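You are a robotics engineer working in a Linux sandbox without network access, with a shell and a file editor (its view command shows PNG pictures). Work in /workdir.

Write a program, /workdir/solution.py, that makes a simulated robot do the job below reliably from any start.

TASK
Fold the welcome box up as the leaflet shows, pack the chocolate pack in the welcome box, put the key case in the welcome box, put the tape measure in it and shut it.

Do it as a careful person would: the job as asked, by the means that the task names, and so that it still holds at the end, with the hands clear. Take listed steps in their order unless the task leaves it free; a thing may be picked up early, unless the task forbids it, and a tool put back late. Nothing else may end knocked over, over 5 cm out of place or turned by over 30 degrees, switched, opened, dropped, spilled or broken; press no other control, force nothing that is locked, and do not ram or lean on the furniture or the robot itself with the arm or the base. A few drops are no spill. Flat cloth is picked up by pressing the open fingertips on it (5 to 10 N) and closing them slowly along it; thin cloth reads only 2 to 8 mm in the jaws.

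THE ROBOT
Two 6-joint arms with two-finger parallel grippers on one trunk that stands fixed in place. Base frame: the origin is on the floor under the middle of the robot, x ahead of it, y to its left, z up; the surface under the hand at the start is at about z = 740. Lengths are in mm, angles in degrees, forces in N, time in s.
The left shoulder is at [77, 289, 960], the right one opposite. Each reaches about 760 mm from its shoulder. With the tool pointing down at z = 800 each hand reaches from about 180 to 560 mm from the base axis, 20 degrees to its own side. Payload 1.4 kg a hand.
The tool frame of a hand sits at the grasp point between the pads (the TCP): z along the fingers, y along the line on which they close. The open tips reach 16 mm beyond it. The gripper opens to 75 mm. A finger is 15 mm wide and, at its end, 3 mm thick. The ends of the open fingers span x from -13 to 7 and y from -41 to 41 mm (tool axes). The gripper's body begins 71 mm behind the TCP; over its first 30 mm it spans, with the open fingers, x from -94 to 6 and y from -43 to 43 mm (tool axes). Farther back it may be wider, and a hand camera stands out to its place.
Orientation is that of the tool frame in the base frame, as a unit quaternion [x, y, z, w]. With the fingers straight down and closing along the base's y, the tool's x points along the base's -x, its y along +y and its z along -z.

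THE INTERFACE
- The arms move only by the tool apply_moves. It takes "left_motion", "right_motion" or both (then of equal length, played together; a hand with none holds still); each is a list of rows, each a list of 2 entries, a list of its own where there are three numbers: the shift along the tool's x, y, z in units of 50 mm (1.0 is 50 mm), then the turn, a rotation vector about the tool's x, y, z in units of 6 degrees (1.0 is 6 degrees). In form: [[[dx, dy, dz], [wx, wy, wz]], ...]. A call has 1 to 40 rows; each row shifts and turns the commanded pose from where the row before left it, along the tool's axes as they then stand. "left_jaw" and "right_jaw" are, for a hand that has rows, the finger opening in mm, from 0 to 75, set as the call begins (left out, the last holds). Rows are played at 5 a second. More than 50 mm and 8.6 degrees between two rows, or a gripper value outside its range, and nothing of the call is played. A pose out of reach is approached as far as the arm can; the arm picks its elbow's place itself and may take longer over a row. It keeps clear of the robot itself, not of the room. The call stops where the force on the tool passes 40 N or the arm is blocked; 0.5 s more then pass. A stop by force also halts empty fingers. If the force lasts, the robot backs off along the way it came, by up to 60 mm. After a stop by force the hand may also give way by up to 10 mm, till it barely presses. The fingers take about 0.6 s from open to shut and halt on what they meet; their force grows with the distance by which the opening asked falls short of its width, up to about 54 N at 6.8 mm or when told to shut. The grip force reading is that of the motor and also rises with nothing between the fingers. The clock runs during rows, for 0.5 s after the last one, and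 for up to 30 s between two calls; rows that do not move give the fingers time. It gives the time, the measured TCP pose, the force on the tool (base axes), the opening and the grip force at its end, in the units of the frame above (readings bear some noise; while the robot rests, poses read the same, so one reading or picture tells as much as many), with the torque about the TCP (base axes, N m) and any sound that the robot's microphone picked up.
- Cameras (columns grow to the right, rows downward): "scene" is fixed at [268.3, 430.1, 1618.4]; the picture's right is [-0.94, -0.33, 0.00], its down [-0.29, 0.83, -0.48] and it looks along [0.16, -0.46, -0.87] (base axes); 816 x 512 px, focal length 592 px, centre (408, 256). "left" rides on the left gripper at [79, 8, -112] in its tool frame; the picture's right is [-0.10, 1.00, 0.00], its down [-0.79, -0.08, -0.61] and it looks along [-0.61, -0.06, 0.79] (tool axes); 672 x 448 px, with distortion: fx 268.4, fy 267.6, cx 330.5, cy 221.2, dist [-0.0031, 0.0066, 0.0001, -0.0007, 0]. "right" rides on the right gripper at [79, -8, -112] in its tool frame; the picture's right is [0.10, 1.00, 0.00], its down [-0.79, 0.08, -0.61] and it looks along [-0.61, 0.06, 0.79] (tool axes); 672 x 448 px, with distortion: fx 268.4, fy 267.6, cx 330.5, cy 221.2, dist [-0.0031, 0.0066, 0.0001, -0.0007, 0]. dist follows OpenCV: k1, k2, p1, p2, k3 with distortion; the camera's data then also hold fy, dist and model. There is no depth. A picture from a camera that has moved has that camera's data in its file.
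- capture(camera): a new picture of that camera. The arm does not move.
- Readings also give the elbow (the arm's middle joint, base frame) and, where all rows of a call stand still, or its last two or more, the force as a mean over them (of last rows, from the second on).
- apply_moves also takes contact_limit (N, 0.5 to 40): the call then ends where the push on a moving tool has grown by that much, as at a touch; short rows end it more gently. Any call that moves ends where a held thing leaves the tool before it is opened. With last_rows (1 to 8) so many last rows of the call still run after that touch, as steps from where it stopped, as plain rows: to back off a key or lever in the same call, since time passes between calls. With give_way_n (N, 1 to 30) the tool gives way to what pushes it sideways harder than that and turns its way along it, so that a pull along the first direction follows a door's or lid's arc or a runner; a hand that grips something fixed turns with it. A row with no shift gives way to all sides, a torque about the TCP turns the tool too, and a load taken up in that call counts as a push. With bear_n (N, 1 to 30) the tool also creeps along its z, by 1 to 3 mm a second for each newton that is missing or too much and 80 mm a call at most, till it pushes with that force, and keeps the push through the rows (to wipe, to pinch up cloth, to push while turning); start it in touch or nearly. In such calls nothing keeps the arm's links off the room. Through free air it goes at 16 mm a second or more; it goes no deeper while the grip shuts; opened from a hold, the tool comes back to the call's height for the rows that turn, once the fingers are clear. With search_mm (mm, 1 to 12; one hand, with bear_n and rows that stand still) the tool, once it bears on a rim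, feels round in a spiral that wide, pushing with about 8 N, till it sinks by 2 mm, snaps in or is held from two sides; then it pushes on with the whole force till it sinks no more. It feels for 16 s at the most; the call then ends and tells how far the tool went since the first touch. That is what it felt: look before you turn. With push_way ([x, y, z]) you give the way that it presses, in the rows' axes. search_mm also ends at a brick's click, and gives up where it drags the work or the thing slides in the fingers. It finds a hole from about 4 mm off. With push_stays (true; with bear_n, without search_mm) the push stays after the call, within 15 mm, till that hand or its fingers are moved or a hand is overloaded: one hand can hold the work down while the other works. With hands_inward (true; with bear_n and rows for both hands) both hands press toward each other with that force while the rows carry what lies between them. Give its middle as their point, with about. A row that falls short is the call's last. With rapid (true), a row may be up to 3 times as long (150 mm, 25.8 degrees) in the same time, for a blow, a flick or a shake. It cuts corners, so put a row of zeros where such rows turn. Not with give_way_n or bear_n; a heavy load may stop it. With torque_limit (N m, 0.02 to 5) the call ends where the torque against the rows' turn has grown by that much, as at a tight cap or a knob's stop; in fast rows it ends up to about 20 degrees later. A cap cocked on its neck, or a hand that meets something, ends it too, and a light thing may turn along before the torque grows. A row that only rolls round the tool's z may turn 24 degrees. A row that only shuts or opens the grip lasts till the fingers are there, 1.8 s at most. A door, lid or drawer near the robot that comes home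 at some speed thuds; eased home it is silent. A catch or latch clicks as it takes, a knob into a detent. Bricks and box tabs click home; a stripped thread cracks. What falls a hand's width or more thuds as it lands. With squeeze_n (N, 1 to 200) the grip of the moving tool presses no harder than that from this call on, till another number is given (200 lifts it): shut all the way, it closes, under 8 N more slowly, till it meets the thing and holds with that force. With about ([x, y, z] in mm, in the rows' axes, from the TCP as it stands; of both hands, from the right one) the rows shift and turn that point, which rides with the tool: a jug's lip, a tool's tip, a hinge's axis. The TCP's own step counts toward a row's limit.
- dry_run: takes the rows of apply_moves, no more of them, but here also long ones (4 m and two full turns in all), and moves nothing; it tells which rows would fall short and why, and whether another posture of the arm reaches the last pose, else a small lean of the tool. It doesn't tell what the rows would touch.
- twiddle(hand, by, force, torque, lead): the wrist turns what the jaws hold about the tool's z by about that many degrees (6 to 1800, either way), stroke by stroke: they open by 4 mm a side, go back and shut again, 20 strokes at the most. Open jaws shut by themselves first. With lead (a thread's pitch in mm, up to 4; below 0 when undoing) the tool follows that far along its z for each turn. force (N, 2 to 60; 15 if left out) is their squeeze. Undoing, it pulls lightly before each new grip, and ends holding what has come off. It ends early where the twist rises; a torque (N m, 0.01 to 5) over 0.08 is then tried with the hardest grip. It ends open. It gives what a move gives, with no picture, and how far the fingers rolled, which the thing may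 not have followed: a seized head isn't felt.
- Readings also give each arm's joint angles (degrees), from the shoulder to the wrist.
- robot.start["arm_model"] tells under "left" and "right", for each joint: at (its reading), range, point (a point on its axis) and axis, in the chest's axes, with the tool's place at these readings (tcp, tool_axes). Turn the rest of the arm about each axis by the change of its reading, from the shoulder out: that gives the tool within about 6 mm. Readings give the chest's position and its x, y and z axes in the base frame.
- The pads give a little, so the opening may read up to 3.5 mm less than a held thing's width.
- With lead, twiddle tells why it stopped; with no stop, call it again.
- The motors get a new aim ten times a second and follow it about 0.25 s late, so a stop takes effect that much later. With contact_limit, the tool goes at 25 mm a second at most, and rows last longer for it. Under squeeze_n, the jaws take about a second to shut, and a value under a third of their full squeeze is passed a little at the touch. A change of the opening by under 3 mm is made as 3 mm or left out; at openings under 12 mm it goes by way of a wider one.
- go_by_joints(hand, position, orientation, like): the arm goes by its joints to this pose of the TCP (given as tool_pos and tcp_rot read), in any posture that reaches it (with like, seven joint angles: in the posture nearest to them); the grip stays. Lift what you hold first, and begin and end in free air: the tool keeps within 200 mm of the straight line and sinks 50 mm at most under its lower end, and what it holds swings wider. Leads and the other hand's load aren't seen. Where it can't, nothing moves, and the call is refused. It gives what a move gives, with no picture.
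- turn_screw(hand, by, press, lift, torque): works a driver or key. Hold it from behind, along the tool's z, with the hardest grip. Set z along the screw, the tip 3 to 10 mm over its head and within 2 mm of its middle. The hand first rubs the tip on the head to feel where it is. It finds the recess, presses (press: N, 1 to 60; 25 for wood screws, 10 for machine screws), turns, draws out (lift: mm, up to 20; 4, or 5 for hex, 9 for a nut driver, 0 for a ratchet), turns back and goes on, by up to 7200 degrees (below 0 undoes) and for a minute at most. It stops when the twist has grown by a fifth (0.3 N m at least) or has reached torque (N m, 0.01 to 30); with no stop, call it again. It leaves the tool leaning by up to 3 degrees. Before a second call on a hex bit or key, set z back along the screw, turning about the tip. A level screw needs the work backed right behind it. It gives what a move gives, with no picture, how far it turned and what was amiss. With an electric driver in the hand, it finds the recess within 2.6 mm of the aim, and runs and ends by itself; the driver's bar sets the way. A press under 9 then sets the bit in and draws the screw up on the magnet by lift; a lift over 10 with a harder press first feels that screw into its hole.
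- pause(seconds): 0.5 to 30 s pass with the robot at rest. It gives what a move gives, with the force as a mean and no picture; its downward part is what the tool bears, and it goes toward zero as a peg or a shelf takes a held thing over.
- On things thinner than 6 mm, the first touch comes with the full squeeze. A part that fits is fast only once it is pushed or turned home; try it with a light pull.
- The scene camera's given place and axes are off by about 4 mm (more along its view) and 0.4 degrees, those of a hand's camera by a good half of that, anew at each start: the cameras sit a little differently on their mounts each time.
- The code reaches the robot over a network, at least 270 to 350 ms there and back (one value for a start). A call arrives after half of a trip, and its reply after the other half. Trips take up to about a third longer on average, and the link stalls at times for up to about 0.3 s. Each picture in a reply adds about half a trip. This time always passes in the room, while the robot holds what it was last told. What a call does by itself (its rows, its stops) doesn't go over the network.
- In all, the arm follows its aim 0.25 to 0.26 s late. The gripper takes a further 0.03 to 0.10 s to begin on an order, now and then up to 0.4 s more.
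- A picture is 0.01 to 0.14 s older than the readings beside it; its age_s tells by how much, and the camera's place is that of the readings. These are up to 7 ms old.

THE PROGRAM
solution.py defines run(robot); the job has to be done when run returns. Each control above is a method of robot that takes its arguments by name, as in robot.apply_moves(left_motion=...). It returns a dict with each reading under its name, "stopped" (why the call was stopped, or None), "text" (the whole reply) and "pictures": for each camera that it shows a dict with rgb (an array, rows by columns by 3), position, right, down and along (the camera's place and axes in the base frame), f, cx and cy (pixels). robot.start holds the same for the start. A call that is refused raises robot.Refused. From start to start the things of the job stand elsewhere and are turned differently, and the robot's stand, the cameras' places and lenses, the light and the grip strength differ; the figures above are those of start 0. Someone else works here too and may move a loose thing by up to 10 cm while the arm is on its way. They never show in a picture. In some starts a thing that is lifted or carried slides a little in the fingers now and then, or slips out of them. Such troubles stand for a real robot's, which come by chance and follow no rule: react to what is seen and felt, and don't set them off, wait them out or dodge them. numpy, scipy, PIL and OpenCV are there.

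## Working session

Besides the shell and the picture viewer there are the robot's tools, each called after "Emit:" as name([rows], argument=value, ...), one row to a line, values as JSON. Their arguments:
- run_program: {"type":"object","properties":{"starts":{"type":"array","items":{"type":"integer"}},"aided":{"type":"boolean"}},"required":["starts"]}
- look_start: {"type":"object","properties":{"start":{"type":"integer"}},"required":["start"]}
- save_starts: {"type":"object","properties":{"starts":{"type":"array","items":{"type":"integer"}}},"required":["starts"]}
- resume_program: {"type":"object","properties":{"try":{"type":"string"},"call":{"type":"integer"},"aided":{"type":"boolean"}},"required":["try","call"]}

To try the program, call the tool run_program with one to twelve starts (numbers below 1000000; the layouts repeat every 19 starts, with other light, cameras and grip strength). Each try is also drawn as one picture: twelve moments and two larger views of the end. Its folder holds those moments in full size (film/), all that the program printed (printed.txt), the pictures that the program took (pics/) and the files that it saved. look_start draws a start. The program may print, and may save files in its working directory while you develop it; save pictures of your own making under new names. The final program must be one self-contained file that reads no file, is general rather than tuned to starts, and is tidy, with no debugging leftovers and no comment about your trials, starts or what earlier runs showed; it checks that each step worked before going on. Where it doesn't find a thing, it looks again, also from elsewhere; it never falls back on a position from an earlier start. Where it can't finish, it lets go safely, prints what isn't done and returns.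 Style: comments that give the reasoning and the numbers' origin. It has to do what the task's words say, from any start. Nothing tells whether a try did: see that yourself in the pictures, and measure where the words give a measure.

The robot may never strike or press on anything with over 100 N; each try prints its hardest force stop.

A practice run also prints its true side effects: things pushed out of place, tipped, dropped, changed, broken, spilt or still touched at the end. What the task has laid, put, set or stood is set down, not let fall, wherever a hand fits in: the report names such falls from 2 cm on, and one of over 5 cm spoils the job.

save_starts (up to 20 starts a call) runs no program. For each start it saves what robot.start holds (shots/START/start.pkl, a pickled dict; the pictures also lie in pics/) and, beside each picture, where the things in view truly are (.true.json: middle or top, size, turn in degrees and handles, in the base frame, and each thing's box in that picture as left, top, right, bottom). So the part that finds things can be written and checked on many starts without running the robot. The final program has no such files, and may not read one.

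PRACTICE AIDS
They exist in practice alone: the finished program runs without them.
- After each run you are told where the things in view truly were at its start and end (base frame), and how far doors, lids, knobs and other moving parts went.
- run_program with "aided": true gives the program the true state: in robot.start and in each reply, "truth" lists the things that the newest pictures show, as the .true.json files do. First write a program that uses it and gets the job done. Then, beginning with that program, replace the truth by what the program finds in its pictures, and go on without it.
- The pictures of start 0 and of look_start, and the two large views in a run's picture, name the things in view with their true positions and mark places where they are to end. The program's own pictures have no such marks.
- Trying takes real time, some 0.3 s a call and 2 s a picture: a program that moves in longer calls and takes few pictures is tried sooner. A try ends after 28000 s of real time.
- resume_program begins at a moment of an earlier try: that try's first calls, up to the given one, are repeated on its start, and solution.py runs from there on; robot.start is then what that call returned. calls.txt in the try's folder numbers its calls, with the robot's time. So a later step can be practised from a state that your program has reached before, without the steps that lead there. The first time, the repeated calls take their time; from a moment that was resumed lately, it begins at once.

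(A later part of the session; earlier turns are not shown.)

```bash
cd /workdir; cp solution.py dev/final_123.py; cp -r dev/p dev/p_123; head -40 solution.py; grep -n -i -E "\b(trial|trials|start [0-9]|earlier run|runs? (showed|[0-9])|debug|truth|log\(|state\(rig|open\(|pickle|# dev|TODO)" solution.py; grep -n "print(" solution.py
```

```text
"""Fold the welcome box, pack the chocolate pack, the key case and the tape measure in it, and shut it.

The leaflet's order is kept: front and back walls, ears, side walls rolled over until their tabs click, the three things,
then the lid's wings and tuck flap, and the lid.

The arms' readings are off by millimetres and degrees, which is too much for card 2.7 mm thick. So the hand cameras first
picture the flat blank, whose outline is known, and a Kalman filter learns each arm's errors from that. After every step a
model of the box with all its creases is fitted to new pictures, and the step is repeated until they show it done. The
joints are soft, so a force is applied by letting the command lead the hand.

Lengths are in mm, angles in degrees, forces in N. In the box's frame u runs to its back wall and v to its left.
"""

import re

import cv2
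import numpy as np
from scipy import ndimage
from scipy.spatial.transform import Rotation

HANDS = ("left", "right")
SIDE = {"left": 1, "right": -1}
OTHER = {"left": "right", "right": "left"}
TABLE = 740.0   # height of the table; the calibration ties both arms to this plane
CARD = 2.7      # thickness of the card
TIP = np.array([-0.5, 0.0, 15.5])   # the middle of the shut fingertips' end, in the tool frame
PALM = np.array([6.0, 0.0, -71.0])  # the edge of the gripper's body between the fingers, on the camera's side
UP = np.array([0.0, 0.0, 1.0])


class Snag(Exception):
    """A step went wrong; the hands back off, look and try again."""


class GiveUp(Exception):
    """A step could not be done in several tries."""


# ---------------------------------------------------------------- poses as 4 x 4 matrices

2375:            print(f"{what}: {snag}; looking again")
2393:            print(f"backing off: {snag}")
2530:        print("The box is folded, packed and shut.")
2532:        print(f"Gave up ({trouble}): {'; '.join(left_undone(rig))}.")
2536:            print(f"The hands could not be drawn back ({trouble}).")
```

Emit:
run_program(starts=[2044,2045,2046,2047,2048,2049,2050,2051,2052,2053,2054,2055])

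```text
start 2044: the program ran to its end; ended at 1070 s after 472 calls; force stops 1, the hardest at 40 N; side effects: none; picture: runs/123_start2044/film.png
truly, at the start (base frame, mm): welcome box middle [361.0, 5.0, 741.0], turned -75.0 degrees; chocolate pack middle [364.0, -328.0, 748.0], turned -135.0 degrees; welcome box inside top [365.0, 6.0, 743.0], turned -75.0 degrees; key case middle [660.0, 268.0, 748.0], turned 85.0 degrees; tape measure middle [500.0, 395.0, 748.0], turned -122.0 degrees; welcome box right front ear middle [306.0, -141.0, 741.0], turned to -0.0 degrees (shut 90.0, open 0.0); welcome box left wall top middle [314.0, 175.0, 741.0], turned to 0.0 degrees (shut 90.0, open 0.0); welcome box left inner wall middle [304.0, 211.0, 741.0], turned to 0.0 degrees (shut 90.0, open 0.0); welcome box left back ear middle [416.0, 151.0, 741.0], turned to 0.0 degrees (shut 90.0, open 0.0); welcome box front wall middle [271.0, -20.0, 741.0], turned to 0.0 degrees (shut 90.0, open 0.0); welcome box left outer wall middle [324.0, 138.0, 741.0], turned to -0.0 degrees (shut 90.0, open 0.0); welcome box right outer wall middle [398.0, -128.0, 741.0], turned to -0.0 degrees (shut 90.0, open 0.0); welcome box right wall top middle [408.0, -164.0, 741.0], turned to 0.0 degrees (shut 90.0, open 0.0); welcome box left lid wing middle [509.0, 168.0, 741.0], turned to 0.0 degrees (shut 90.0, open 0.0); welcome box right inner wall middle [418.0, -200.0, 741.0], turned to 0.0 degrees (shut 90.0, open 0.0); welcome box right back ear middle [483.0, -92.0, 741.0], turned to 0.0 degrees (shut 90.0, open 0.0)
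truly, at the end (base frame, mm): welcome box middle [399.0, 4.0, 741.0], turned -91.0 degrees; welcome box right wall top middle [398.0, -96.0, 811.0], turned to 90.4 degrees (shut 90.0, open 0.0); welcome box left wall top middle [400.0, 104.0, 810.0], turned to 90.7 degrees (shut 90.0, open 0.0); welcome box right outer wall middle [398.0, -100.0, 776.0], turned to 89.6 degrees (shut 90.0, open 0.0); welcome box right lid wing middle [400.0, -85.0, 783.0], turned to 96.1 degrees (shut 90.0, open 0.0); welcome box right inner wall middle [398.0, -92.0, 776.0], turned to 89.1 degrees (shut 90.0, open 0.0); welcome box left outer wall middle [400.0, 107.0, 776.0], turned to 89.6 degrees (shut 90.0, open 0.0); welcome box left inner wall middle [400.0, 100.0, 776.0], turned to 88.7 degrees (shut 90.0, open 0.0); welcome box lid middle [400.0, 4.0, 808.0], turned to 91.5 degrees (shut 90.0, open 0.0); welcome box front wall middle [340.0, 5.0, 776.0], turned to 89.4 degrees (shut 90.0, open 0.0); welcome box tuck flap middle [343.0, 5.0, 775.0], turned to 88.1 degrees (shut 90.0, open 0.0); welcome box back wall middle [458.0, 3.0, 776.0], turned to 90.8 degrees (shut 90.0, open 0.0)
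truly, parts that move: welcome box right front ear turns from 90 (shut) to 0 (open) degrees: -0 at the start, -23.2 to 145.3 on the way, 89.5 at the end; welcome box left wall top turns from 90 (shut) to 0 (open) degrees: 0 at the start, 0 to 94.9 on the way, 90.7 at the end; welcome box left inner wall turns from 90 (shut) to 0 (open) degrees: 0 at the start, -6.6 to 109.4 on the way, 88.7 at the end; welcome box left back ear turns from 90 (shut) to 0 (open) degrees: 0 at the start, -24.4 to 144.7 on the way, 89.5 at the end; welcome box front wall turns from 90 (shut) to 0 (open) degrees: 0 at the start, 0 to 144.9 on the way, 89.4 at the end; welcome box left outer wall turns from 90 (shut) to 0 (open) degrees: -0 at the start, -0 to 90.4 on the way, 89.6 at the end; welcome box right outer wall turns from 90 (shut) to 0 (open) degrees: -0 at the start, -0 to 90.3 on the way, 89.6 at the end; welcome box right wall top turns from 90 (shut) to 0 (open) degrees: 0 at the start, 0 to 99.6 on the way, 90.4 at the end
packing the tape measure: stopped in row 30 (left hand): the held thing left the tool; the commanded pose is now the measured one; looking again
The box is folded, packed and shut.

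start 2045: the program ran to its end; ended at 1018 s after 459 calls; force stops 0; side effects: none; picture: runs/123_start2045/film.png
truly, at the start (base frame, mm): welcome box middle [400.0, -141.0, 741.0], turned -78.0 degrees; chocolate pack middle [462.0, -485.0, 748.0], turned -167.0 degrees; welcome box inside top [404.0, -140.0, 743.0], turned -78.0 degrees; key case middle [412.0, 188.0, 748.0], turned 145.0 degrees; tape measure middle [579.0, 219.0, 748.0], turned 158.0 degrees; welcome box right front ear middle [335.0, -283.0, 741.0], turned to -0.0 degrees (shut 90.0, open 0.0); welcome box front wall middle [309.0, -159.0, 741.0], turned to 0.0 degrees (shut 90.0, open 0.0); welcome box right outer wall middle [428.0, -276.0, 741.0], turned to -0.0 degrees (shut 90.0, open 0.0); welcome box right wall top middle [436.0, -313.0, 741.0], turned to 0.0 degrees (shut 90.0, open 0.0); welcome box right inner wall middle [443.0, -349.0, 741.0], turned to 0.0 degrees (shut 90.0, open 0.0); welcome box left front ear middle [284.0, -35.0, 741.0], turned to -0.0 degrees (shut 90.0, open 0.0); welcome box right back ear middle [516.0, -246.0, 741.0], turned to 0.0 degrees (shut 90.0, open 0.0); welcome box back wall middle [492.0, -122.0, 741.0], turned to -0.0 degrees (shut 90.0, open 0.0); welcome box left outer wall middle [372.0, -5.0, 741.0], turned to -0.0 degrees (shut 90.0, open 0.0); welcome box left wall top middle [365.0, 32.0, 741.0], turned to 0.0 degrees (shut 90.0, open 0.0); welcome box left back ear middle [465.0, 2.0, 741.0], turned to 0.0 degrees (shut 90.0, open 0.0)
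truly, at the end (base frame, mm): welcome box middle [389.0, 11.0, 741.0], turned -93.0 degrees; welcome box right wall top middle [384.0, -89.0, 811.0], turned to 89.8 degrees (shut 90.0, open 0.0); welcome box left wall top middle [394.0, 111.0, 810.0], turned to 90.5 degrees (shut 90.0, open 0.0); welcome box right outer wall middle [384.0, -93.0, 776.0], turned to 89.6 degrees (shut 90.0, open 0.0); welcome box right lid wing middle [386.0, -79.0, 783.0], turned to 95.2 degrees (shut 90.0, open 0.0); welcome box right inner wall middle [384.0, -85.0, 777.0], turned to 89.6 degrees (shut 90.0, open 0.0); welcome box left outer wall middle [394.0, 114.0, 776.0], turned to 89.6 degrees (shut 90.0, open 0.0); welcome box left inner wall middle [394.0, 107.0, 776.0], turned to 88.9 degrees (shut 90.0, open 0.0); welcome box lid middle [390.0, 11.0, 808.0], turned to 91.5 degrees (shut 90.0, open 0.0); welcome box front wall middle [330.0, 14.0, 776.0], turned to 89.4 degrees (shut 90.0, open 0.0); welcome box tuck flap middle [333.0, 14.0, 775.0], turned to 88.1 degrees (shut 90.0, open 0.0); welcome box back wall middle [448.0, 8.0, 776.0], turned to 90.8 degrees (shut 90.0, open 0.0)
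truly, parts that move: welcome box right front ear turns from 90 (shut) to 0 (open) degrees: -0 at the start, -17.6 to 147.6 on the way, 89.5 at the end; welcome box front wall turns from 90 (shut) to 0 (open) degrees: 0 at the start, 0 to 142.8 on the way, 89.4 at the end; welcome box right outer wall turns from 90 (shut) to 0 (open) degrees: -0 at the start, -0 to 90.3 on the way, 89.6 at the end; welcome box right wall top turns from 90 (shut) to 0 (open) degrees: 0 at the start, 0 to 99.6 on the way, 89.8 at the end; welcome box right inner wall turns from 90 (shut) to 0 (open) degrees: 0 at the start, -7.2 to 109.6 on the way, 89.6 at the end; welcome box left front ear turns from 90 (shut) to 0 (open) degrees: -0 at the start, -17.6 to 152.7 on the way, 89.5 at the end; welcome box right back ear turns from 90 (shut) to 0 (open) degrees: 0 at the start, -23.9 to 147.8 on the way, 89.5 at the end; welcome box back wall turns from 90 (shut) to 0 (open) degrees: -0 at the start, -0.1 to 145.1 on the way, 90.8 at the end
The box is folded, packed and shut.

start 2046: the program ran to its end; ended at 1081 s after 505 calls; force stops 0; side effects: none; picture: runs/123_start2046/film.png
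truly, at the start (base frame, mm): welcome box middle [375.0, -6.0, 741.0], turned -123.0 degrees; chocolate pack middle [323.0, -543.0, 748.0], turned -45.0 degrees; welcome box inside top [379.0, -8.0, 743.0], turned -123.0 degrees; key case middle [352.0, 263.0, 748.0], turned -52.0 degrees; tape measure middle [503.0, 276.0, 748.0], turned -90.0 degrees; welcome box left front ear middle [367.0, 150.0, 741.0], turned to -0.0 degrees (shut 90.0, open 0.0); welcome box right outer wall middle [300.0, -122.0, 741.0], turned to -0.0 degrees (shut 90.0, open 0.0); welcome box right wall top middle [280.0, -154.0, 741.0], turned to 0.0 degrees (shut 90.0, open 0.0); welcome box left outer wall middle [451.0, 110.0, 741.0], turned to -0.0 degrees (shut 90.0, open 0.0); welcome box left wall top middle [471.0, 141.0, 741.0], turned to 0.0 degrees (shut 90.0, open 0.0); welcome box right inner wall middle [259.0, -185.0, 741.0], turned to 0.0 degrees (shut 90.0, open 0.0); welcome box right back ear middle [384.0, -162.0, 741.0], turned to 0.0 degrees (shut 90.0, open 0.0); welcome box left inner wall middle [491.0, 173.0, 741.0], turned to 0.0 degrees (shut 90.0, open 0.0); welcome box front wall middle [297.0, 45.0, 741.0], turned to 0.0 degrees (shut 90.0, open 0.0); welcome box right front ear middle [229.0, -62.0, 741.0], turned to -0.0 degrees (shut 90.0, open 0.0); welcome box back wall middle [454.0, -57.0, 741.0], turned to -0.0 degrees (shut 90.0, open 0.0)
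truly, at the end (base frame, mm): welcome box middle [394.0, 6.0, 741.0], turned -91.0 degrees; welcome box right wall top middle [392.0, -94.0, 810.0], turned to 90.4 degrees (shut 90.0, open 0.0); welcome box left wall top middle [397.0, 106.0, 811.0], turned to 89.4 degrees (shut 90.0, open 0.0); welcome box right outer wall middle [392.0, -97.0, 776.0], turned to 89.6 degrees (shut 90.0, open 0.0); welcome box right lid wing middle [393.0, -83.0, 783.0], turned to 95.6 degrees (shut 90.0, open 0.0); welcome box left outer wall middle [397.0, 110.0, 776.0], turned to 89.6 degrees (shut 90.0, open 0.0); welcome box right inner wall middle [392.0, -90.0, 776.0], turned to 89.0 degrees (shut 90.0, open 0.0); welcome box left inner wall middle [397.0, 103.0, 777.0], turned to 90.1 degrees (shut 90.0, open 0.0); welcome box lid middle [395.0, 6.0, 808.0], turned to 91.5 degrees (shut 90.0, open 0.0); welcome box front wall middle [335.0, 8.0, 776.0], turned to 89.4 degrees (shut 90.0, open 0.0); welcome box tuck flap middle [338.0, 8.0, 775.0], turned to 88.1 degrees (shut 90.0, open 0.0); welcome box back wall middle [453.0, 5.0, 776.0], turned to 90.8 degrees (shut 90.0, open 0.0)
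truly, parts that move: welcome box left front ear turns from 90 (shut) to 0 (open) degrees: -0 at the start, -23.1 to 147.2 on the way, 89.5 at the end; welcome box right outer wall turns from 90 (shut) to 0 (open) degrees: -0 at the start, -0 to 90.3 on the way, 89.6 at the end; welcome box right wall top turns from 90 (shut) to 0 (open) degrees: 0 at the start, 0 to 99.7 on the way, 90.4 at the end; welcome box left outer wall turns from 90 (shut) to 0 (open) degrees: -0 at the start, -0 to 90.4 on the way, 89.6 at the end; welcome box left wall top turns from 90 (shut) to 0 (open) degrees: 0 at the start, 0 to 98.8 on the way, 89.4 at the end; welcome box right inner wall turns from 90 (shut) to 0 (open) degrees: 0 at the start, -7.4 to 110.1 on the way, 89 at the end; welcome box right back ear turns from 90 (shut) to 0 (open) degrees: 0 at the start, -23.8 to 142.9 on the way, 89.5 at the end; welcome box left inner wall turns from 90 (shut) to 0 (open) degrees: 0 at the start, -4.7 to 109.5 on the way, 90.1 at the end
moving the key case aside: stopped in row 1 (left hand): the held thing left the tool; the commanded pose is now the measured one; looking again
packing the tape measure: the fingers missed the tape measure; looking again
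The box is folded, packed and shut.

start 2047: the program ran to its end; ended at 1010 s after 464 calls; force stops 0; side effects: none; picture: runs/123_start2047/film.png
truly, at the start (base frame, mm): welcome box middle [383.0, -38.0, 741.0], turned -79.0 degrees; chocolate pack middle [417.0, -435.0, 748.0], turned -83.0 degrees; welcome box inside top [387.0, -37.0, 743.0], turned -79.0 degrees; key case middle [359.0, 399.0, 748.0], turned 151.0 degrees; tape measure middle [543.0, 256.0, 748.0], turned 81.0 degrees; welcome box left wall top middle [350.0, 135.0, 741.0], turned to 0.0 degrees (shut 90.0, open 0.0); welcome box left inner wall middle [343.0, 171.0, 741.0], turned to 0.0 degrees (shut 90.0, open 0.0); welcome box left outer wall middle [357.0, 98.0, 741.0], turned to -0.0 degrees (shut 90.0, open 0.0); welcome box left front ear middle [269.0, 69.0, 741.0], turned to -0.0 degrees (shut 90.0, open 0.0); welcome box left back ear middle [450.0, 104.0, 741.0], turned to 0.0 degrees (shut 90.0, open 0.0); welcome box front wall middle [292.0, -56.0, 741.0], turned to 0.0 degrees (shut 90.0, open 0.0); welcome box back wall middle [475.0, -20.0, 741.0], turned to -0.0 degrees (shut 90.0, open 0.0); welcome box left lid wing middle [543.0, 113.0, 741.0], turned to 0.0 degrees (shut 90.0, open 0.0); welcome box lid middle [565.0, -2.0, 741.0], turned to -0.0 degrees (shut 90.0, open 0.0); welcome box right inner wall middle [424.0, -247.0, 741.0], turned to 0.0 degrees (shut 90.0, open 0.0); welcome box right front ear middle [317.0, -179.0, 741.0], turned to -0.0 degrees (shut 90.0, open 0.0)
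truly, at the end (base frame, mm): welcome box left wall top middle [399.0, 108.0, 811.0], turned to 90.2 degrees (shut 90.0, open 0.0); welcome box right wall top middle [394.0, -92.0, 810.0], turned to 91.6 degrees (shut 90.0, open 0.0); welcome box left outer wall middle [399.0, 111.0, 776.0], turned to 89.6 degrees (shut 90.0, open 0.0); welcome box right outer wall middle [394.0, -96.0, 776.0], turned to 89.6 degrees (shut 90.0, open 0.0); welcome box left lid wing middle [400.0, 98.0, 783.0], turned to 94.5 degrees (shut 90.0, open 0.0); welcome box right lid wing middle [396.0, -82.0, 783.0], turned to 94.7 degrees (shut 90.0, open 0.0); welcome box left inner wall middle [399.0, 104.0, 777.0], turned to 89.2 degrees (shut 90.0, open 0.0); welcome box right inner wall middle [394.0, -88.0, 776.0], turned to 87.8 degrees (shut 90.0, open 0.0); welcome box lid middle [397.0, 8.0, 808.0], turned to 91.5 degrees (shut 90.0, open 0.0); welcome box front wall middle [337.0, 9.0, 776.0], turned to 89.4 degrees (shut 90.0, open 0.0); welcome box tuck flap middle [340.0, 9.0, 775.0], turned to 88.1 degrees (shut 90.0, open 0.0); welcome box back wall middle [455.0, 7.0, 776.0], turned to 90.8 degrees (shut 90.0, open 0.0)
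truly, parts that move: welcome box left wall top turns from 90 (shut) to 0 (open) degrees: 0 at the start, 0 to 95.3 on the way, 90.2 at the end; welcome box left inner wall turns from 90 (shut) to 0 (open) degrees: 0 at the start, -7.2 to 109.9 on the way, 89.2 at the end; welcome box left outer wall turns from 90 (shut) to 0 (open) degrees: -0 at the start, -0 to 90.4 on the way, 89.6 at the end; welcome box left front ear turns from 90 (shut) to 0 (open) degrees: -0 at the start, -18.1 to 152.6 on the way, 89.5 at the end; welcome box left back ear turns from 90 (shut) to 0 (open) degrees: 0 at the start, -23.5 to 144 on the way, 89.5 at the end; welcome box front wall turns from 90 (shut) to 0 (open) degrees: 0 at the start, 0 to 143 on the way, 89.4 at the end; welcome box back wall turns from 90 (shut) to 0 (open) degrees: -0 at the start, -0 to 145 on the way, 90.8 at the end; welcome box left lid wing turns from 90 (shut) to 0 (open) degrees: 0 at the start, 0 to 158.9 on the way, 94.5 at the end
moving the key case aside: stopped in row 8 (left hand): the held thing left the tool; the commanded pose is now the measured one; looking again
The box is folded, packed and shut.

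start 2048: the program ran to its end; ended at 1029 s after 466 calls; force stops 0; side effects: none; picture: runs/123_start2048/film.png
truly, at the start (base frame, mm): welcome box middle [391.0, -114.0, 741.0], turned -115.0 degrees; chocolate pack middle [373.0, -454.0, 748.0], turned -47.0 degrees; welcome box inside top [394.0, -116.0, 743.0], turned -115.0 degrees; key case middle [467.0, 248.0, 748.0], turned -39.0 degrees; tape measure middle [526.0, 130.0, 748.0], turned 97.0 degrees; welcome box right outer wall middle [333.0, -240.0, 741.0], turned to -0.0 degrees (shut 90.0, open 0.0); welcome box right wall top middle [318.0, -274.0, 741.0], turned to 0.0 degrees (shut 90.0, open 0.0); welcome box right front ear middle [254.0, -191.0, 741.0], turned to -0.0 degrees (shut 90.0, open 0.0); welcome box right inner wall middle [302.0, -308.0, 741.0], turned to 0.0 degrees (shut 90.0, open 0.0); welcome box right back ear middle [422.0, -267.0, 741.0], turned to 0.0 degrees (shut 90.0, open 0.0); welcome box front wall middle [306.0, -76.0, 741.0], turned to 0.0 degrees (shut 90.0, open 0.0); welcome box back wall middle [476.0, -153.0, 741.0], turned to -0.0 degrees (shut 90.0, open 0.0); welcome box right lid wing middle [511.0, -298.0, 741.0], turned to 0.0 degrees (shut 90.0, open 0.0); welcome box lid middle [559.0, -191.0, 741.0], turned to -0.0 degrees (shut 90.0, open 0.0); welcome box left front ear middle [359.0, 39.0, 741.0], turned to -0.0 degrees (shut 90.0, open 0.0); welcome box left outer wall middle [448.0, 11.0, 741.0], turned to -0.0 degrees (shut 90.0, open 0.0)
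truly, at the end (base frame, mm): welcome box middle [404.0, -1.0, 741.0], turned -93.0 degrees; welcome box left wall top middle [409.0, 99.0, 810.0], turned to 90.5 degrees (shut 90.0, open 0.0); welcome box right wall top middle [398.0, -101.0, 810.0], turned to 90.6 degrees (shut 90.0, open 0.0); welcome box left outer wall middle [409.0, 103.0, 776.0], turned to 89.6 degrees (shut 90.0, open 0.0); welcome box right outer wall middle [398.0, -104.0, 776.0], turned to 89.6 degrees (shut 90.0, open 0.0); welcome box left lid wing middle [410.0, 90.0, 782.0], turned to 91.1 degrees (shut 90.0, open 0.0); welcome box left inner wall middle [409.0, 95.0, 776.0], turned to 88.9 degrees (shut 90.0, open 0.0); welcome box right lid wing middle [400.0, -90.0, 783.0], turned to 96.1 degrees (shut 90.0, open 0.0); welcome box right inner wall middle [399.0, -97.0, 776.0], turned to 88.8 degrees (shut 90.0, open 0.0); welcome box lid middle [404.0, -1.0, 808.0], turned to 91.5 degrees (shut 90.0, open 0.0); welcome box front wall middle [344.0, 2.0, 776.0], turned to 89.4 degrees (shut 90.0, open 0.0); welcome box tuck flap middle [347.0, 2.0, 775.0], turned to 88.1 degrees (shut 90.0, open 0.0); welcome box back wall middle [462.0, -4.0, 776.0], turned to 90.8 degrees (shut 90.0, open 0.0)
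truly, parts that move: welcome box right outer wall turns from 90 (shut) to 0 (open) degrees: -0 at the start, -0 to 90.4 on the way, 89.6 at the end; welcome box right wall top turns from 90 (shut) to 0 (open) degrees: 0 at the start, 0 to 99.6 on the way, 90.6 at the end; welcome box right front ear turns from 90 (shut) to 0 (open) degrees: -0 at the start, -18.5 to 146.3 on the way, 89.5 at the end; welcome box right inner wall turns from 90 (shut) to 0 (open) degrees: 0 at the start, -6.6 to 108.6 on the way, 88.8 at the end; welcome box right back ear turns from 90 (shut) to 0 (open) degrees: 0 at the start, -20.5 to 149.9 on the way, 89.5 at the end; welcome box front wall turns from 90 (shut) to 0 (open) degrees: 0 at the start, 0 to 143.2 on the way, 89.4 at the end; welcome box back wall turns from 90 (shut) to 0 (open) degrees: -0 at the start, -0 to 143.9 on the way, 90.8 at the end; welcome box right lid wing turns from 90 (shut) to 0 (open) degrees: 0 at the start, 0 to 160.7 on the way, 96.1 at the end
The box is folded, packed and shut.

start 2049: the program ran to its end; ended at 1075 s after 480 calls; force stops 0; side effects: none; picture: runs/123_start2049/film.png
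truly, at the start (base frame, mm): welcome box middle [460.0, -31.0, 741.0], turned -82.0 degrees; chocolate pack middle [462.0, -382.0, 748.0], turned 10.0 degrees; welcome box inside top [464.0, -31.0, 743.0], turned -82.0 degrees; key case middle [684.0, 239.0, 748.0], turned -138.0 degrees; tape measure middle [435.0, 341.0, 748.0], turned -34.0 degrees; welcome box front wall middle [367.0, -44.0, 741.0], turned to 0.0 degrees (shut 90.0, open 0.0); welcome box right front ear middle [385.0, -169.0, 741.0], turned to -0.0 degrees (shut 90.0, open 0.0); welcome box left front ear middle [352.0, 82.0, 741.0], turned to -0.0 degrees (shut 90.0, open 0.0); welcome box right outer wall middle [478.0, -168.0, 741.0], turned to -0.0 degrees (shut 90.0, open 0.0); welcome box left wall top middle [436.0, 143.0, 741.0], turned to 0.0 degrees (shut 90.0, open 0.0); welcome box left inner wall middle [431.0, 180.0, 741.0], turned to 0.0 degrees (shut 90.0, open 0.0); welcome box right wall top middle [483.0, -206.0, 741.0], turned to 0.0 degrees (shut 90.0, open 0.0); welcome box left outer wall middle [441.0, 106.0, 741.0], turned to -0.0 degrees (shut 90.0, open 0.0); welcome box right inner wall middle [488.0, -242.0, 741.0], turned to 0.0 degrees (shut 90.0, open 0.0); welcome box back wall middle [552.0, -19.0, 741.0], turned to -0.0 degrees (shut 90.0, open 0.0); welcome box right back ear middle [568.0, -144.0, 741.0], turned to 0.0 degrees (shut 90.0, open 0.0)
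truly, at the end (base frame, mm): welcome box middle [382.0, 7.0, 741.0], turned -92.0 degrees; welcome box right wall top middle [378.0, -93.0, 811.0], turned to 87.8 degrees (shut 90.0, open 0.0); welcome box left wall top middle [386.0, 108.0, 810.0], turned to 90.5 degrees (shut 90.0, open 0.0); welcome box right outer wall middle [378.0, -96.0, 776.0], turned to 89.6 degrees (shut 90.0, open 0.0); welcome box right lid wing middle [380.0, -82.0, 783.0], turned to 94.7 degrees (shut 90.0, open 0.0); welcome box right inner wall middle [378.0, -89.0, 777.0], turned to 91.6 degrees (shut 90.0, open 0.0); welcome box left outer wall middle [386.0, 111.0, 776.0], turned to 89.6 degrees (shut 90.0, open 0.0); welcome box left inner wall middle [386.0, 104.0, 776.0], turned to 88.9 degrees (shut 90.0, open 0.0); welcome box lid middle [383.0, 7.0, 808.0], turned to 91.5 degrees (shut 90.0, open 0.0); welcome box front wall middle [323.0, 10.0, 776.0], turned to 89.4 degrees (shut 90.0, open 0.0); welcome box tuck flap middle [326.0, 10.0, 775.0], turned to 88.1 degrees (shut 90.0, open 0.0); welcome box back wall middle [440.0, 5.0, 776.0], turned to 90.8 degrees (shut 90.0, open 0.0)
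truly, parts that move: welcome box front wall turns from 90 (shut) to 0 (open) degrees: 0 at the start, 0 to 143.7 on the way, 89.4 at the end; welcome box right front ear turns from 90 (shut) to 0 (open) degrees: -0 at the start, -20 to 150.3 on the way, 89.5 at the end; welcome box left front ear turns from 90 (shut) to 0 (open) degrees: -0 at the start, -20 to 149.8 on the way, 89.5 at the end; welcome box right outer wall turns from 90 (shut) to 0 (open) degrees: -0 at the start, -0 to 90.3 on the way, 89.6 at the end; welcome box left wall top turns from 90 (shut) to 0 (open) degrees: 0 at the start, -0.4 to 90.9 on the way, 90.5 at the end; welcome box left inner wall turns from 90 (shut) to 0 (open) degrees: 0 at the start, -4 to 110 on the way, 88.9 at the end; welcome box right wall top turns from 90 (shut) to 0 (open) degrees: 0 at the start, 0 to 99.6 on the way, 87.8 at the end; welcome box left outer wall turns from 90 (shut) to 0 (open) degrees: -0 at the start, -2.5 to 90.4 on the way, 89.6 at the end
The box is folded, packed and shut.

start 2050: the program ran to its end; ended at 1089 s after 504 calls; force stops 0; side effects: none; picture: runs/123_start2050/film.png
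truly, at the start (base frame, mm): welcome box middle [402.0, -53.0, 741.0], turned -117.0 degrees; chocolate pack middle [491.0, -393.0, 748.0], turned 3.0 degrees; welcome box inside top [405.0, -55.0, 743.0], turned -117.0 degrees; key case middle [288.0, 214.0, 748.0], turned 101.0 degrees; tape measure middle [464.0, 333.0, 748.0], turned -91.0 degrees; welcome box right outer wall middle [339.0, -176.0, 741.0], turned to -0.0 degrees (shut 90.0, open 0.0); welcome box right wall top middle [322.0, -210.0, 741.0], turned to 0.0 degrees (shut 90.0, open 0.0); welcome box left front ear middle [376.0, 101.0, 741.0], turned to -0.0 degrees (shut 90.0, open 0.0); welcome box right inner wall middle [305.0, -243.0, 741.0], turned to 0.0 degrees (shut 90.0, open 0.0); welcome box right back ear middle [427.0, -207.0, 741.0], turned to 0.0 degrees (shut 90.0, open 0.0); welcome box right front ear middle [262.0, -124.0, 741.0], turned to -0.0 degrees (shut 90.0, open 0.0); welcome box front wall middle [318.0, -11.0, 741.0], turned to 0.0 degrees (shut 90.0, open 0.0); welcome box back wall middle [485.0, -95.0, 741.0], turned to -0.0 degrees (shut 90.0, open 0.0); welcome box left outer wall middle [464.0, 70.0, 741.0], turned to -0.0 degrees (shut 90.0, open 0.0); welcome box left wall top middle [481.0, 104.0, 741.0], turned to 0.0 degrees (shut 90.0, open 0.0); welcome box right lid wing middle [514.0, -242.0, 741.0], turned to 0.0 degrees (shut 90.0, open 0.0)
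truly, at the end (base frame, mm): welcome box middle [399.0, 4.0, 741.0], turned -93.0 degrees; welcome box right wall top middle [393.0, -96.0, 811.0], turned to 89.0 degrees (shut 90.0, open 0.0); welcome box left wall top middle [405.0, 104.0, 810.0], turned to 90.5 degrees (shut 90.0, open 0.0); welcome box right outer wall middle [393.0, -100.0, 776.0], turned to 89.6 degrees (shut 90.0, open 0.0); welcome box left outer wall middle [405.0, 107.0, 776.0], turned to 89.6 degrees (shut 90.0, open 0.0); welcome box right lid wing middle [395.0, -86.0, 783.0], turned to 94.3 degrees (shut 90.0, open 0.0); welcome box right inner wall middle [393.0, -93.0, 777.0], turned to 90.4 degrees (shut 90.0, open 0.0); welcome box left inner wall middle [405.0, 100.0, 776.0], turned to 88.9 degrees (shut 90.0, open 0.0); welcome box lid middle [400.0, 4.0, 808.0], turned to 91.5 degrees (shut 90.0, open 0.0); welcome box front wall middle [340.0, 7.0, 776.0], turned to 89.4 degrees (shut 90.0, open 0.0); welcome box tuck flap middle [343.0, 7.0, 775.0], turned to 88.1 degrees (shut 90.0, open 0.0); welcome box back wall middle [457.0, 0.0, 776.0], turned to 90.8 degrees (shut 90.0, open 0.0)
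truly, parts that move: welcome box right outer wall turns from 90 (shut) to 0 (open) degrees: -0 at the start, -0 to 90.3 on the way, 89.6 at the end; welcome box right wall top turns from 90 (shut) to 0 (open) degrees: 0 at the start, 0 to 99.6 on the way, 89 at the end; welcome box left front ear turns from 90 (shut) to 0 (open) degrees: -0 at the start, -17.1 to 149.6 on the way, 89.5 at the end; welcome box right inner wall turns from 90 (shut) to 0 (open) degrees: 0 at the start, -7.1 to 107.4 on the way, 90.4 at the end; welcome box right back ear turns from 90 (shut) to 0 (open) degrees: 0 at the start, -25.7 to 139 on the way, 89.5 at the end; welcome box right front ear turns from 90 (shut) to 0 (open) degrees: -0 at the start, -17.1 to 149.2 on the way, 89.5 at the end; welcome box front wall turns from 90 (shut) to 0 (open) degrees: 0 at the start, 0 to 142.7 on the way, 89.4 at the end; welcome box back wall turns from 90 (shut) to 0 (open) degrees: -0 at the start, -0 to 145.8 on the way, 90.8 at the end
packing the key case: the fingers missed the key case; looking again
packing the tape measure: stopped in row 2 (left hand): the held thing left the tool; the commanded pose is now the measured one; looking again
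The box is folded, packed and shut.

start 2051: the program ran to its end; ended at 1052 s after 475 calls; force stops 0; side effects: none; picture: runs/123_start2051/film.png
truly, at the start (base frame, mm): welcome box middle [370.0, 1.0, 741.0], turned -63.0 degrees; chocolate pack middle [333.0, -336.0, 748.0], turned 11.0 degrees; welcome box inside top [374.0, 2.0, 743.0], turned -63.0 degrees; key case middle [310.0, 341.0, 748.0], turned -13.0 degrees; tape measure middle [522.0, 310.0, 748.0], turned 135.0 degrees; welcome box left back ear middle [395.0, 155.0, 741.0], turned to 0.0 degrees (shut 90.0, open 0.0); welcome box left wall top middle [290.0, 157.0, 741.0], turned to 0.0 degrees (shut 90.0, open 0.0); welcome box left outer wall middle [307.0, 124.0, 741.0], turned to -0.0 degrees (shut 90.0, open 0.0); welcome box left inner wall middle [273.0, 190.0, 741.0], turned to 0.0 degrees (shut 90.0, open 0.0); welcome box left lid wing middle [482.0, 190.0, 741.0], turned to 0.0 degrees (shut 90.0, open 0.0); welcome box right front ear middle [345.0, -154.0, 741.0], turned to -0.0 degrees (shut 90.0, open 0.0); welcome box front wall middle [287.0, -42.0, 741.0], turned to 0.0 degrees (shut 90.0, open 0.0); welcome box left front ear middle [231.0, 71.0, 741.0], turned to -0.0 degrees (shut 90.0, open 0.0); welcome box back wall middle [453.0, 43.0, 741.0], turned to -0.0 degrees (shut 90.0, open 0.0); welcome box right outer wall middle [433.0, -122.0, 741.0], turned to -0.0 degrees (shut 90.0, open 0.0); welcome box right wall top middle [450.0, -156.0, 741.0], turned to 0.0 degrees (shut 90.0, open 0.0)
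truly, at the end (base frame, mm): welcome box middle [391.0, 6.0, 741.0], turned -94.0 degrees; welcome box right wall top middle [383.0, -94.0, 811.0], turned to 90.0 degrees (shut 90.0, open 0.0); welcome box left wall top middle [399.0, 106.0, 810.0], turned to 90.7 degrees (shut 90.0, open 0.0); welcome box right outer wall middle [383.0, -97.0, 776.0], turned to 89.6 degrees (shut 90.0, open 0.0); welcome box right lid wing middle [386.0, -83.0, 783.0], turned to 96.1 degrees (shut 90.0, open 0.0); welcome box right inner wall middle [384.0, -90.0, 777.0], turned to 89.4 degrees (shut 90.0, open 0.0); welcome box left outer wall middle [399.0, 109.0, 776.0], turned to 89.6 degrees (shut 90.0, open 0.0); welcome box left inner wall middle [398.0, 102.0, 776.0], turned to 88.7 degrees (shut 90.0, open 0.0); welcome box lid middle [392.0, 6.0, 808.0], turned to 91.5 degrees (shut 90.0, open 0.0); welcome box front wall middle [332.0, 11.0, 776.0], turned to 89.4 degrees (shut 90.0, open 0.0); welcome box tuck flap middle [335.0, 11.0, 775.0], turned to 88.1 degrees (shut 90.0, open 0.0); welcome box back wall middle [449.0, 2.0, 776.0], turned to 90.8 degrees (shut 90.0, open 0.0)
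truly, parts that move: welcome box left back ear turns from 90 (shut) to 0 (open) degrees: 0 at the start, -27.9 to 147.8 on the way, 89.5 at the end; welcome box left wall top turns from 90 (shut) to 0 (open) degrees: 0 at the start, 0 to 96.1 on the way, 90.7 at the end; welcome box left outer wall turns from 90 (shut) to 0 (open) degrees: -0 at the start, -0 to 90.4 on the way, 89.6 at the end; welcome box left inner wall turns from 90 (shut) to 0 (open) degrees: 0 at the start, -6.9 to 109.9 on the way, 88.7 at the end; welcome box left lid wing turns from 90 (shut) to 0 (open) degrees: 0 at the start, 0 to 159.5 on the way, 94.3 at the end; welcome box right front ear turns from 90 (shut) to 0 (open) degrees: -0 at the start, -16.4 to 149.1 on the way, 89.5 at the end; welcome box front wall turns from 90 (shut) to 0 (open) degrees: 0 at the start, 0 to 142.5 on the way, 89.4 at the end; welcome box left front ear turns from 90 (shut) to 0 (open) degrees: -0 at the start, -16.4 to 153.6 on the way, 89.5 at the end
The box is folded, packed and shut.

start 2052: the program ran to its end; ended at 1033 s after 484 calls; force stops 0; side effects: none; picture: runs/123_start2052/film.png
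truly, at the start (base frame, mm): welcome box middle [377.0, -37.0, 741.0], turned -113.0 degrees; chocolate pack middle [398.0, -338.0, 748.0], turned -22.0 degrees; welcome box inside top [381.0, -38.0, 743.0], turned -113.0 degrees; key case middle [340.0, 260.0, 748.0], turned -136.0 degrees; tape measure middle [578.0, 116.0, 748.0], turned 88.0 degrees; welcome box left front ear middle [341.0, 116.0, 741.0], turned to -0.0 degrees (shut 90.0, open 0.0); welcome box right outer wall middle [324.0, -164.0, 741.0], turned to -0.0 degrees (shut 90.0, open 0.0); welcome box right wall top middle [309.0, -199.0, 741.0], turned to 0.0 degrees (shut 90.0, open 0.0); welcome box right back ear middle [413.0, -189.0, 741.0], turned to 0.0 degrees (shut 90.0, open 0.0); welcome box right inner wall middle [294.0, -233.0, 741.0], turned to 0.0 degrees (shut 90.0, open 0.0); welcome box left outer wall middle [431.0, 90.0, 741.0], turned to -0.0 degrees (shut 90.0, open 0.0); welcome box front wall middle [291.0, 0.0, 741.0], turned to 0.0 degrees (shut 90.0, open 0.0); welcome box left wall top middle [445.0, 125.0, 741.0], turned to 0.0 degrees (shut 90.0, open 0.0); welcome box right front ear middle [243.0, -117.0, 741.0], turned to -0.0 degrees (shut 90.0, open 0.0); welcome box left inner wall middle [460.0, 160.0, 741.0], turned to 0.0 degrees (shut 90.0, open 0.0); welcome box back wall middle [464.0, -73.0, 741.0], turned to -0.0 degrees (shut 90.0, open 0.0)
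truly, at the end (base frame, mm): welcome box middle [415.0, -1.0, 741.0], turned -89.0 degrees; welcome box left wall top middle [414.0, 100.0, 811.0], turned to 88.1 degrees (shut 90.0, open 0.0); welcome box right wall top middle [416.0, -101.0, 811.0], turned to 88.8 degrees (shut 90.0, open 0.0); welcome box left outer wall middle [414.0, 103.0, 776.0], turned to 89.6 degrees (shut 90.0, open 0.0); welcome box left inner wall middle [414.0, 96.0, 777.0], turned to 91.3 degrees (shut 90.0, open 0.0); welcome box right outer wall middle [416.0, -104.0, 776.0], turned to 89.6 degrees (shut 90.0, open 0.0); welcome box right lid wing middle [417.0, -90.0, 783.0], turned to 94.8 degrees (shut 90.0, open 0.0); welcome box right inner wall middle [416.0, -97.0, 777.0], turned to 90.6 degrees (shut 90.0, open 0.0); welcome box lid middle [416.0, -1.0, 808.0], turned to 91.5 degrees (shut 90.0, open 0.0); welcome box front wall middle [356.0, -1.0, 776.0], turned to 89.4 degrees (shut 90.0, open 0.0); welcome box back wall middle [473.0, 0.0, 776.0], turned to 90.8 degrees (shut 90.0, open 0.0)
truly, parts that move: welcome box left front ear turns from 90 (shut) to 0 (open) degrees: -0 at the start, -20 to 154.4 on the way, 89.5 at the end; welcome box right outer wall turns from 90 (shut) to 0 (open) degrees: -0 at the start, -0 to 90.3 on the way, 89.6 at the end; welcome box right wall top turns from 90 (shut) to 0 (open) degrees: 0 at the start, 0 to 99.7 on the way, 88.8 at the end; welcome box right back ear turns from 90 (shut) to 0 (open) degrees: 0 at the start, -22.2 to 145.5 on the way, 89.5 at the end; welcome box right inner wall turns from 90 (shut) to 0 (open) degrees: 0 at the start, -7.4 to 109.5 on the way, 90.6 at the end; welcome box left outer wall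 turns from 90 (shut) to 0 (open) degrees: -0 at the start, -0 to 90.4 on the way, 89.6 at the end; welcome box front wall turns from 90 (shut) to 0 (open) degrees: 0 at the start, 0 to 143.7 on the way, 89.4 at the end; welcome box left wall top turns from 90 (shut) to 0 (open) degrees: 0 at the start, 0 to 95.8 on the way, 88.1 at the end
The box is folded, packed and shut.

start 2053: the program ran to its end; ended at 992 s after 444 calls; force stops 0; side effects: none; picture: runs/123_start2053/film.png
truly, at the start (base frame, mm): welcome box middle [394.0, -95.0, 741.0], turned -72.0 degrees; chocolate pack middle [463.0, -464.0, 748.0], turned -21.0 degrees; welcome box inside top [398.0, -94.0, 743.0], turned -72.0 degrees; key case middle [566.0, 205.0, 748.0], turned 32.0 degrees; tape measure middle [651.0, 312.0, 748.0], turned -134.0 degrees; welcome box front wall middle [306.0, -125.0, 741.0], turned to 0.0 degrees (shut 90.0, open 0.0); welcome box right front ear middle [347.0, -244.0, 741.0], turned to -0.0 degrees (shut 90.0, open 0.0); welcome box left front ear middle [267.0, -5.0, 741.0], turned to -0.0 degrees (shut 90.0, open 0.0); welcome box right outer wall middle [438.0, -226.0, 741.0], turned to -0.0 degrees (shut 90.0, open 0.0); welcome box right wall top middle [450.0, -262.0, 741.0], turned to 0.0 degrees (shut 90.0, open 0.0); welcome box left outer wall middle [350.0, 36.0, 741.0], turned to -0.0 degrees (shut 90.0, open 0.0); welcome box back wall middle [483.0, -66.0, 741.0], turned to -0.0 degrees (shut 90.0, open 0.0); welcome box right inner wall middle [461.0, -298.0, 741.0], turned to 0.0 degrees (shut 90.0, open 0.0); welcome box right back ear middle [521.0, -186.0, 741.0], turned to 0.0 degrees (shut 90.0,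 open 0.0); welcome box left wall top middle [338.0, 71.0, 741.0], turned to 0.0 degrees (shut 90.0, open 0.0); welcome box left back ear middle [442.0, 54.0, 741.0], turned to 0.0 degrees (shut 90.0, open 0.0)
truly, at the end (base frame, mm): welcome box middle [403.0, 3.0, 741.0], turned -89.0 degrees; welcome box left wall top middle [401.0, 103.0, 811.0], turned to 90.3 degrees (shut 90.0, open 0.0); welcome box right wall top middle [404.0, -98.0, 810.0], turned to 91.0 degrees (shut 90.0, open 0.0); welcome box left outer wall middle [401.0, 106.0, 776.0], turned to 89.6 degrees (shut 90.0, open 0.0); welcome box right outer wall middle [404.0, -101.0, 776.0], turned to 89.6 degrees (shut 90.0, open 0.0); welcome box left inner wall middle [401.0, 99.0, 777.0], turned to 89.1 degrees (shut 90.0, open 0.0); welcome box right lid wing middle [406.0, -87.0, 783.0], turned to 94.6 degrees (shut 90.0, open 0.0); welcome box right inner wall middle [404.0, -94.0, 776.0], turned to 88.4 degrees (shut 90.0, open 0.0); welcome box lid middle [403.0, 3.0, 808.0], turned to 91.5 degrees (shut 90.0, open 0.0); welcome box front wall middle [343.0, 2.0, 776.0], turned to 89.4 degrees (shut 90.0, open 0.0); welcome box back wall middle [461.0, 4.0, 776.0], turned to 90.8 degrees (shut 90.0, open 0.0)
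truly, parts that move: welcome box front wall turns from 90 (shut) to 0 (open) degrees: 0 at the start, 0 to 143.3 on the way, 89.4 at the end; welcome box right front ear turns from 90 (shut) to 0 (open) degrees: -0 at the start, -18.9 to 149.8 on the way, 89.5 at the end; welcome box left front ear turns from 90 (shut) to 0 (open) degrees: -0 at the start, -18.9 to 148.8 on the way, 89.5 at the end; welcome box right outer wall turns from 90 (shut) to 0 (open) degrees: -0 at the start, -0 to 90.3 on the way, 89.6 at the end; welcome box right wall top turns from 90 (shut) to 0 (open) degrees: 0 at the start, 0 to 99.6 on the way, 91 at the end; welcome box left outer wall turns from 90 (shut) to 0 (open) degrees: -0 at the start, -3.8 to 90.4 on the way, 89.6 at the end; welcome box back wall turns from 90 (shut) to 0 (open) degrees: -0 at the start, -0.1 to 146.8 on the way, 90.8 at the end; welcome box right inner wall turns from 90 (shut) to 0 (open) degrees: 0 at the start, -7.3 to 99.4 on the way, 88.4 at the end
The box is folded, packed and shut.

start 2054: the program ran to its end; ended at 1067 s after 480 calls; force stops 1, the hardest at 40 N; side effects: none; picture: runs/123_start2054/film.png
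truly, at the start (base frame, mm): welcome box middle [370.0, 42.0, 741.0], turned -98.0 degrees; chocolate pack middle [313.0, -299.0, 748.0], turned 97.0 degrees; welcome box inside top [373.0, 42.0, 743.0], turned -98.0 degrees; key case middle [379.0, 376.0, 748.0], turned -167.0 degrees; tape measure middle [575.0, 325.0, 748.0], turned -155.0 degrees; welcome box right front ear middle [261.0, -70.0, 741.0], turned to -0.0 degrees (shut 90.0, open 0.0); welcome box right outer wall middle [350.0, -95.0, 741.0], turned to -0.0 degrees (shut 90.0, open 0.0); welcome box front wall middle [277.0, 55.0, 741.0], turned to 0.0 degrees (shut 90.0, open 0.0); welcome box right wall top middle [345.0, -132.0, 741.0], turned to 0.0 degrees (shut 90.0, open 0.0); welcome box right inner wall middle [340.0, -169.0, 741.0], turned to 0.0 degrees (shut 90.0, open 0.0); welcome box right back ear middle [443.0, -96.0, 741.0], turned to 0.0 degrees (shut 90.0, open 0.0); welcome box back wall middle [462.0, 29.0, 741.0], turned to -0.0 degrees (shut 90.0, open 0.0); welcome box left front ear middle [296.0, 180.0, 741.0], turned to -0.0 degrees (shut 90.0, open 0.0); welcome box left outer wall middle [389.0, 179.0, 741.0], turned to -0.0 degrees (shut 90.0, open 0.0); welcome box right lid wing middle [537.0, -100.0, 741.0], turned to 0.0 degrees (shut 90.0, open 0.0); welcome box lid middle [553.0, 17.0, 741.0], turned to -0.0 degrees (shut 90.0, open 0.0)
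truly, at the end (base frame, mm): welcome box right wall top middle [387.0, -82.0, 810.0], turned to 91.3 degrees (shut 90.0, open 0.0); welcome box left wall top middle [401.0, 118.0, 811.0], turned to 89.9 degrees (shut 90.0, open 0.0); welcome box right outer wall middle [386.0, -85.0, 776.0], turned to 89.6 degrees (shut 90.0, open 0.0); welcome box right lid wing middle [389.0, -72.0, 783.0], turned to 94.9 degrees (shut 90.0, open 0.0); welcome box right inner wall middle [387.0, -78.0, 776.0], turned to 88.1 degrees (shut 90.0, open 0.0); welcome box left outer wall middle [401.0, 121.0, 776.0], turned to 89.6 degrees (shut 90.0, open 0.0); welcome box left lid wing middle [401.0, 108.0, 783.0], turned to 94.8 degrees (shut 90.0, open 0.0); welcome box left inner wall middle [400.0, 114.0, 777.0], turned to 89.5 degrees (shut 90.0, open 0.0); welcome box lid middle [394.0, 18.0, 808.0], turned to 91.5 degrees (shut 90.0, open 0.0); welcome box front wall middle [334.0, 22.0, 776.0], turned to 89.4 degrees (shut 90.0, open 0.0); welcome box tuck flap middle [337.0, 22.0, 775.0], turned to 88.1 degrees (shut 90.0, open 0.0); welcome box back wall middle [452.0, 14.0, 776.0], turned to 90.8 degrees (shut 90.0, open 0.0)
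truly, parts that move: welcome box right front ear turns from 90 (shut) to 0 (open) degrees: -0 at the start, -17.8 to 155.3 on the way, 89.5 at the end; welcome box right outer wall turns from 90 (shut) to 0 (open) degrees: -0 at the start, -0 to 90.4 on the way, 89.6 at the end; welcome box front wall turns from 90 (shut) to 0 (open) degrees: 0 at the start, 0 to 142.9 on the way, 89.4 at the end; welcome box right wall top turns from 90 (shut) to 0 (open) degrees: 0 at the start, 0 to 99.6 on the way, 91.3 at the end; welcome box right inner wall turns from 90 (shut) to 0 (open) degrees: 0 at the start, -7.4 to 102.9 on the way, 88.1 at the end; welcome box right back ear turns from 90 (shut) to 0 (open) degrees: 0 at the start, -22.2 to 143.1 on the way, 89.5 at the end; welcome box back wall turns from 90 (shut) to 0 (open) degrees: -0 at the start, -0 to 144.5 on the way, 90.8 at the end; welcome box left front ear turns from 90 (shut) to 0 (open) degrees: -0 at the start, -17.8 to 149.7 on the way, 89.5 at the end
moving the chocolate pack aside: stopped in row 1 (right hand): the held thing left the tool; the commanded pose is now the measured one; looking again
The box is folded, packed and shut.

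start 2055: the program ran to its end; ended at 993 s after 459 calls; force stops 2, the hardest at 40 N; side effects: none; picture: runs/123_start2055/film.png
truly, at the start (base frame, mm): welcome box middle [471.0, -100.0, 741.0], turned -112.0 degrees; chocolate pack middle [559.0, -461.0, 748.0], turned 159.0 degrees; welcome box inside top [475.0, -101.0, 743.0], turned -112.0 degrees; key case middle [399.0, 314.0, 748.0], turned -151.0 degrees; tape measure middle [472.0, 198.0, 748.0], turned -135.0 degrees; welcome box right front ear middle [338.0, -182.0, 741.0], turned to -0.0 degrees (shut 90.0, open 0.0); welcome box right outer wall middle [418.0, -227.0, 741.0], turned to -0.0 degrees (shut 90.0, open 0.0); welcome box right wall top middle [404.0, -262.0, 741.0], turned to -0.0 degrees (shut 90.0, open 0.0); welcome box right inner wall middle [390.0, -297.0, 741.0], turned to -0.0 degrees (shut 90.0, open 0.0); welcome box front wall middle [385.0, -64.0, 741.0], turned to 0.0 degrees (shut 90.0, open 0.0); welcome box right back ear middle [508.0, -252.0, 741.0], turned to -0.0 degrees (shut 90.0, open 0.0); welcome box back wall middle [558.0, -136.0, 741.0], turned to -0.0 degrees (shut 90.0, open 0.0); welcome box left front ear middle [434.0, 52.0, 741.0], turned to -0.0 degrees (shut 90.0, open 0.0); welcome box right lid wing middle [598.0, -279.0, 741.0], turned to 0.0 degrees (shut 90.0, open 0.0); welcome box left outer wall middle [524.0, 28.0, 741.0], turned to -0.0 degrees (shut 90.0, open 0.0); welcome box lid middle [642.0, -171.0, 741.0], turned to -0.0 degrees (shut 90.0, open 0.0)
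truly, at the end (base frame, mm): welcome box middle [388.0, 14.0, 741.0], turned -94.0 degrees; welcome box right wall top middle [380.0, -86.0, 810.0], turned to 90.7 degrees (shut 90.0, open 0.0); welcome box left wall top middle [396.0, 114.0, 811.0], turned to 90.2 degrees (shut 90.0, open 0.0); welcome box right outer wall middle [380.0, -90.0, 776.0], turned to 89.6 degrees (shut 90.0, open 0.0); welcome box right lid wing middle [383.0, -78.0, 782.0], turned to 91.1 degrees (shut 90.0, open 0.0); welcome box right inner wall middle [381.0, -82.0, 776.0], turned to 88.7 degrees (shut 90.0, open 0.0); welcome box left outer wall middle [396.0, 117.0, 776.0], turned to 89.6 degrees (shut 90.0, open 0.0); welcome box left lid wing middle [397.0, 103.0, 783.0], turned to 94.5 degrees (shut 90.0, open 0.0); welcome box left inner wall middle [396.0, 110.0, 777.0], turned to 89.2 degrees (shut 90.0, open 0.0); welcome box lid middle [389.0, 14.0, 808.0], turned to 91.5 degrees (shut 90.0, open 0.0); welcome box front wall middle [329.0, 18.0, 776.0], turned to 89.4 degrees (shut 90.0, open 0.0); welcome box tuck flap middle [332.0, 18.0, 775.0], turned to 88.1 degrees (shut 90.0, open 0.0); welcome box back wall middle [447.0, 9.0, 776.0], turned to 90.8 degrees (shut 90.0, open 0.0)
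truly, parts that move: welcome box right front ear turns from 90 (shut) to 0 (open) degrees: -0 at the start, -14.8 to 157.2 on the way, 89.5 at the end; welcome box right outer wall turns from 90 (shut) to 0 (open) degrees: -0 at the start, -0.3 to 90.4 on the way, 89.6 at the end; welcome box right wall top turns from 90 (shut) to 0 (open) degrees: -0 at the start, -0 to 99.4 on the way, 90.7 at the end; welcome box right inner wall turns from 90 (shut) to 0 (open) degrees: -0 at the start, -7.1 to 101.6 on the way, 88.7 at the end; welcome box front wall turns from 90 (shut) to 0 (open) degrees: 0 at the start, 0 to 142.1 on the way, 89.4 at the end; welcome box right back ear turns from 90 (shut) to 0 (open) degrees: -0 at the start, -26.6 to 141.8 on the way, 89.5 at the end; welcome box back wall turns from 90 (shut) to 0 (open) degrees: -0 at the start, -0 to 146.1 on the way, 90.8 at the end; welcome box left front ear turns from 90 (shut) to 0 (open) degrees: -0 at the start, -14.8 to 152.9 on the way, 89.5 at the end
The box is folded, packed and shut.
```

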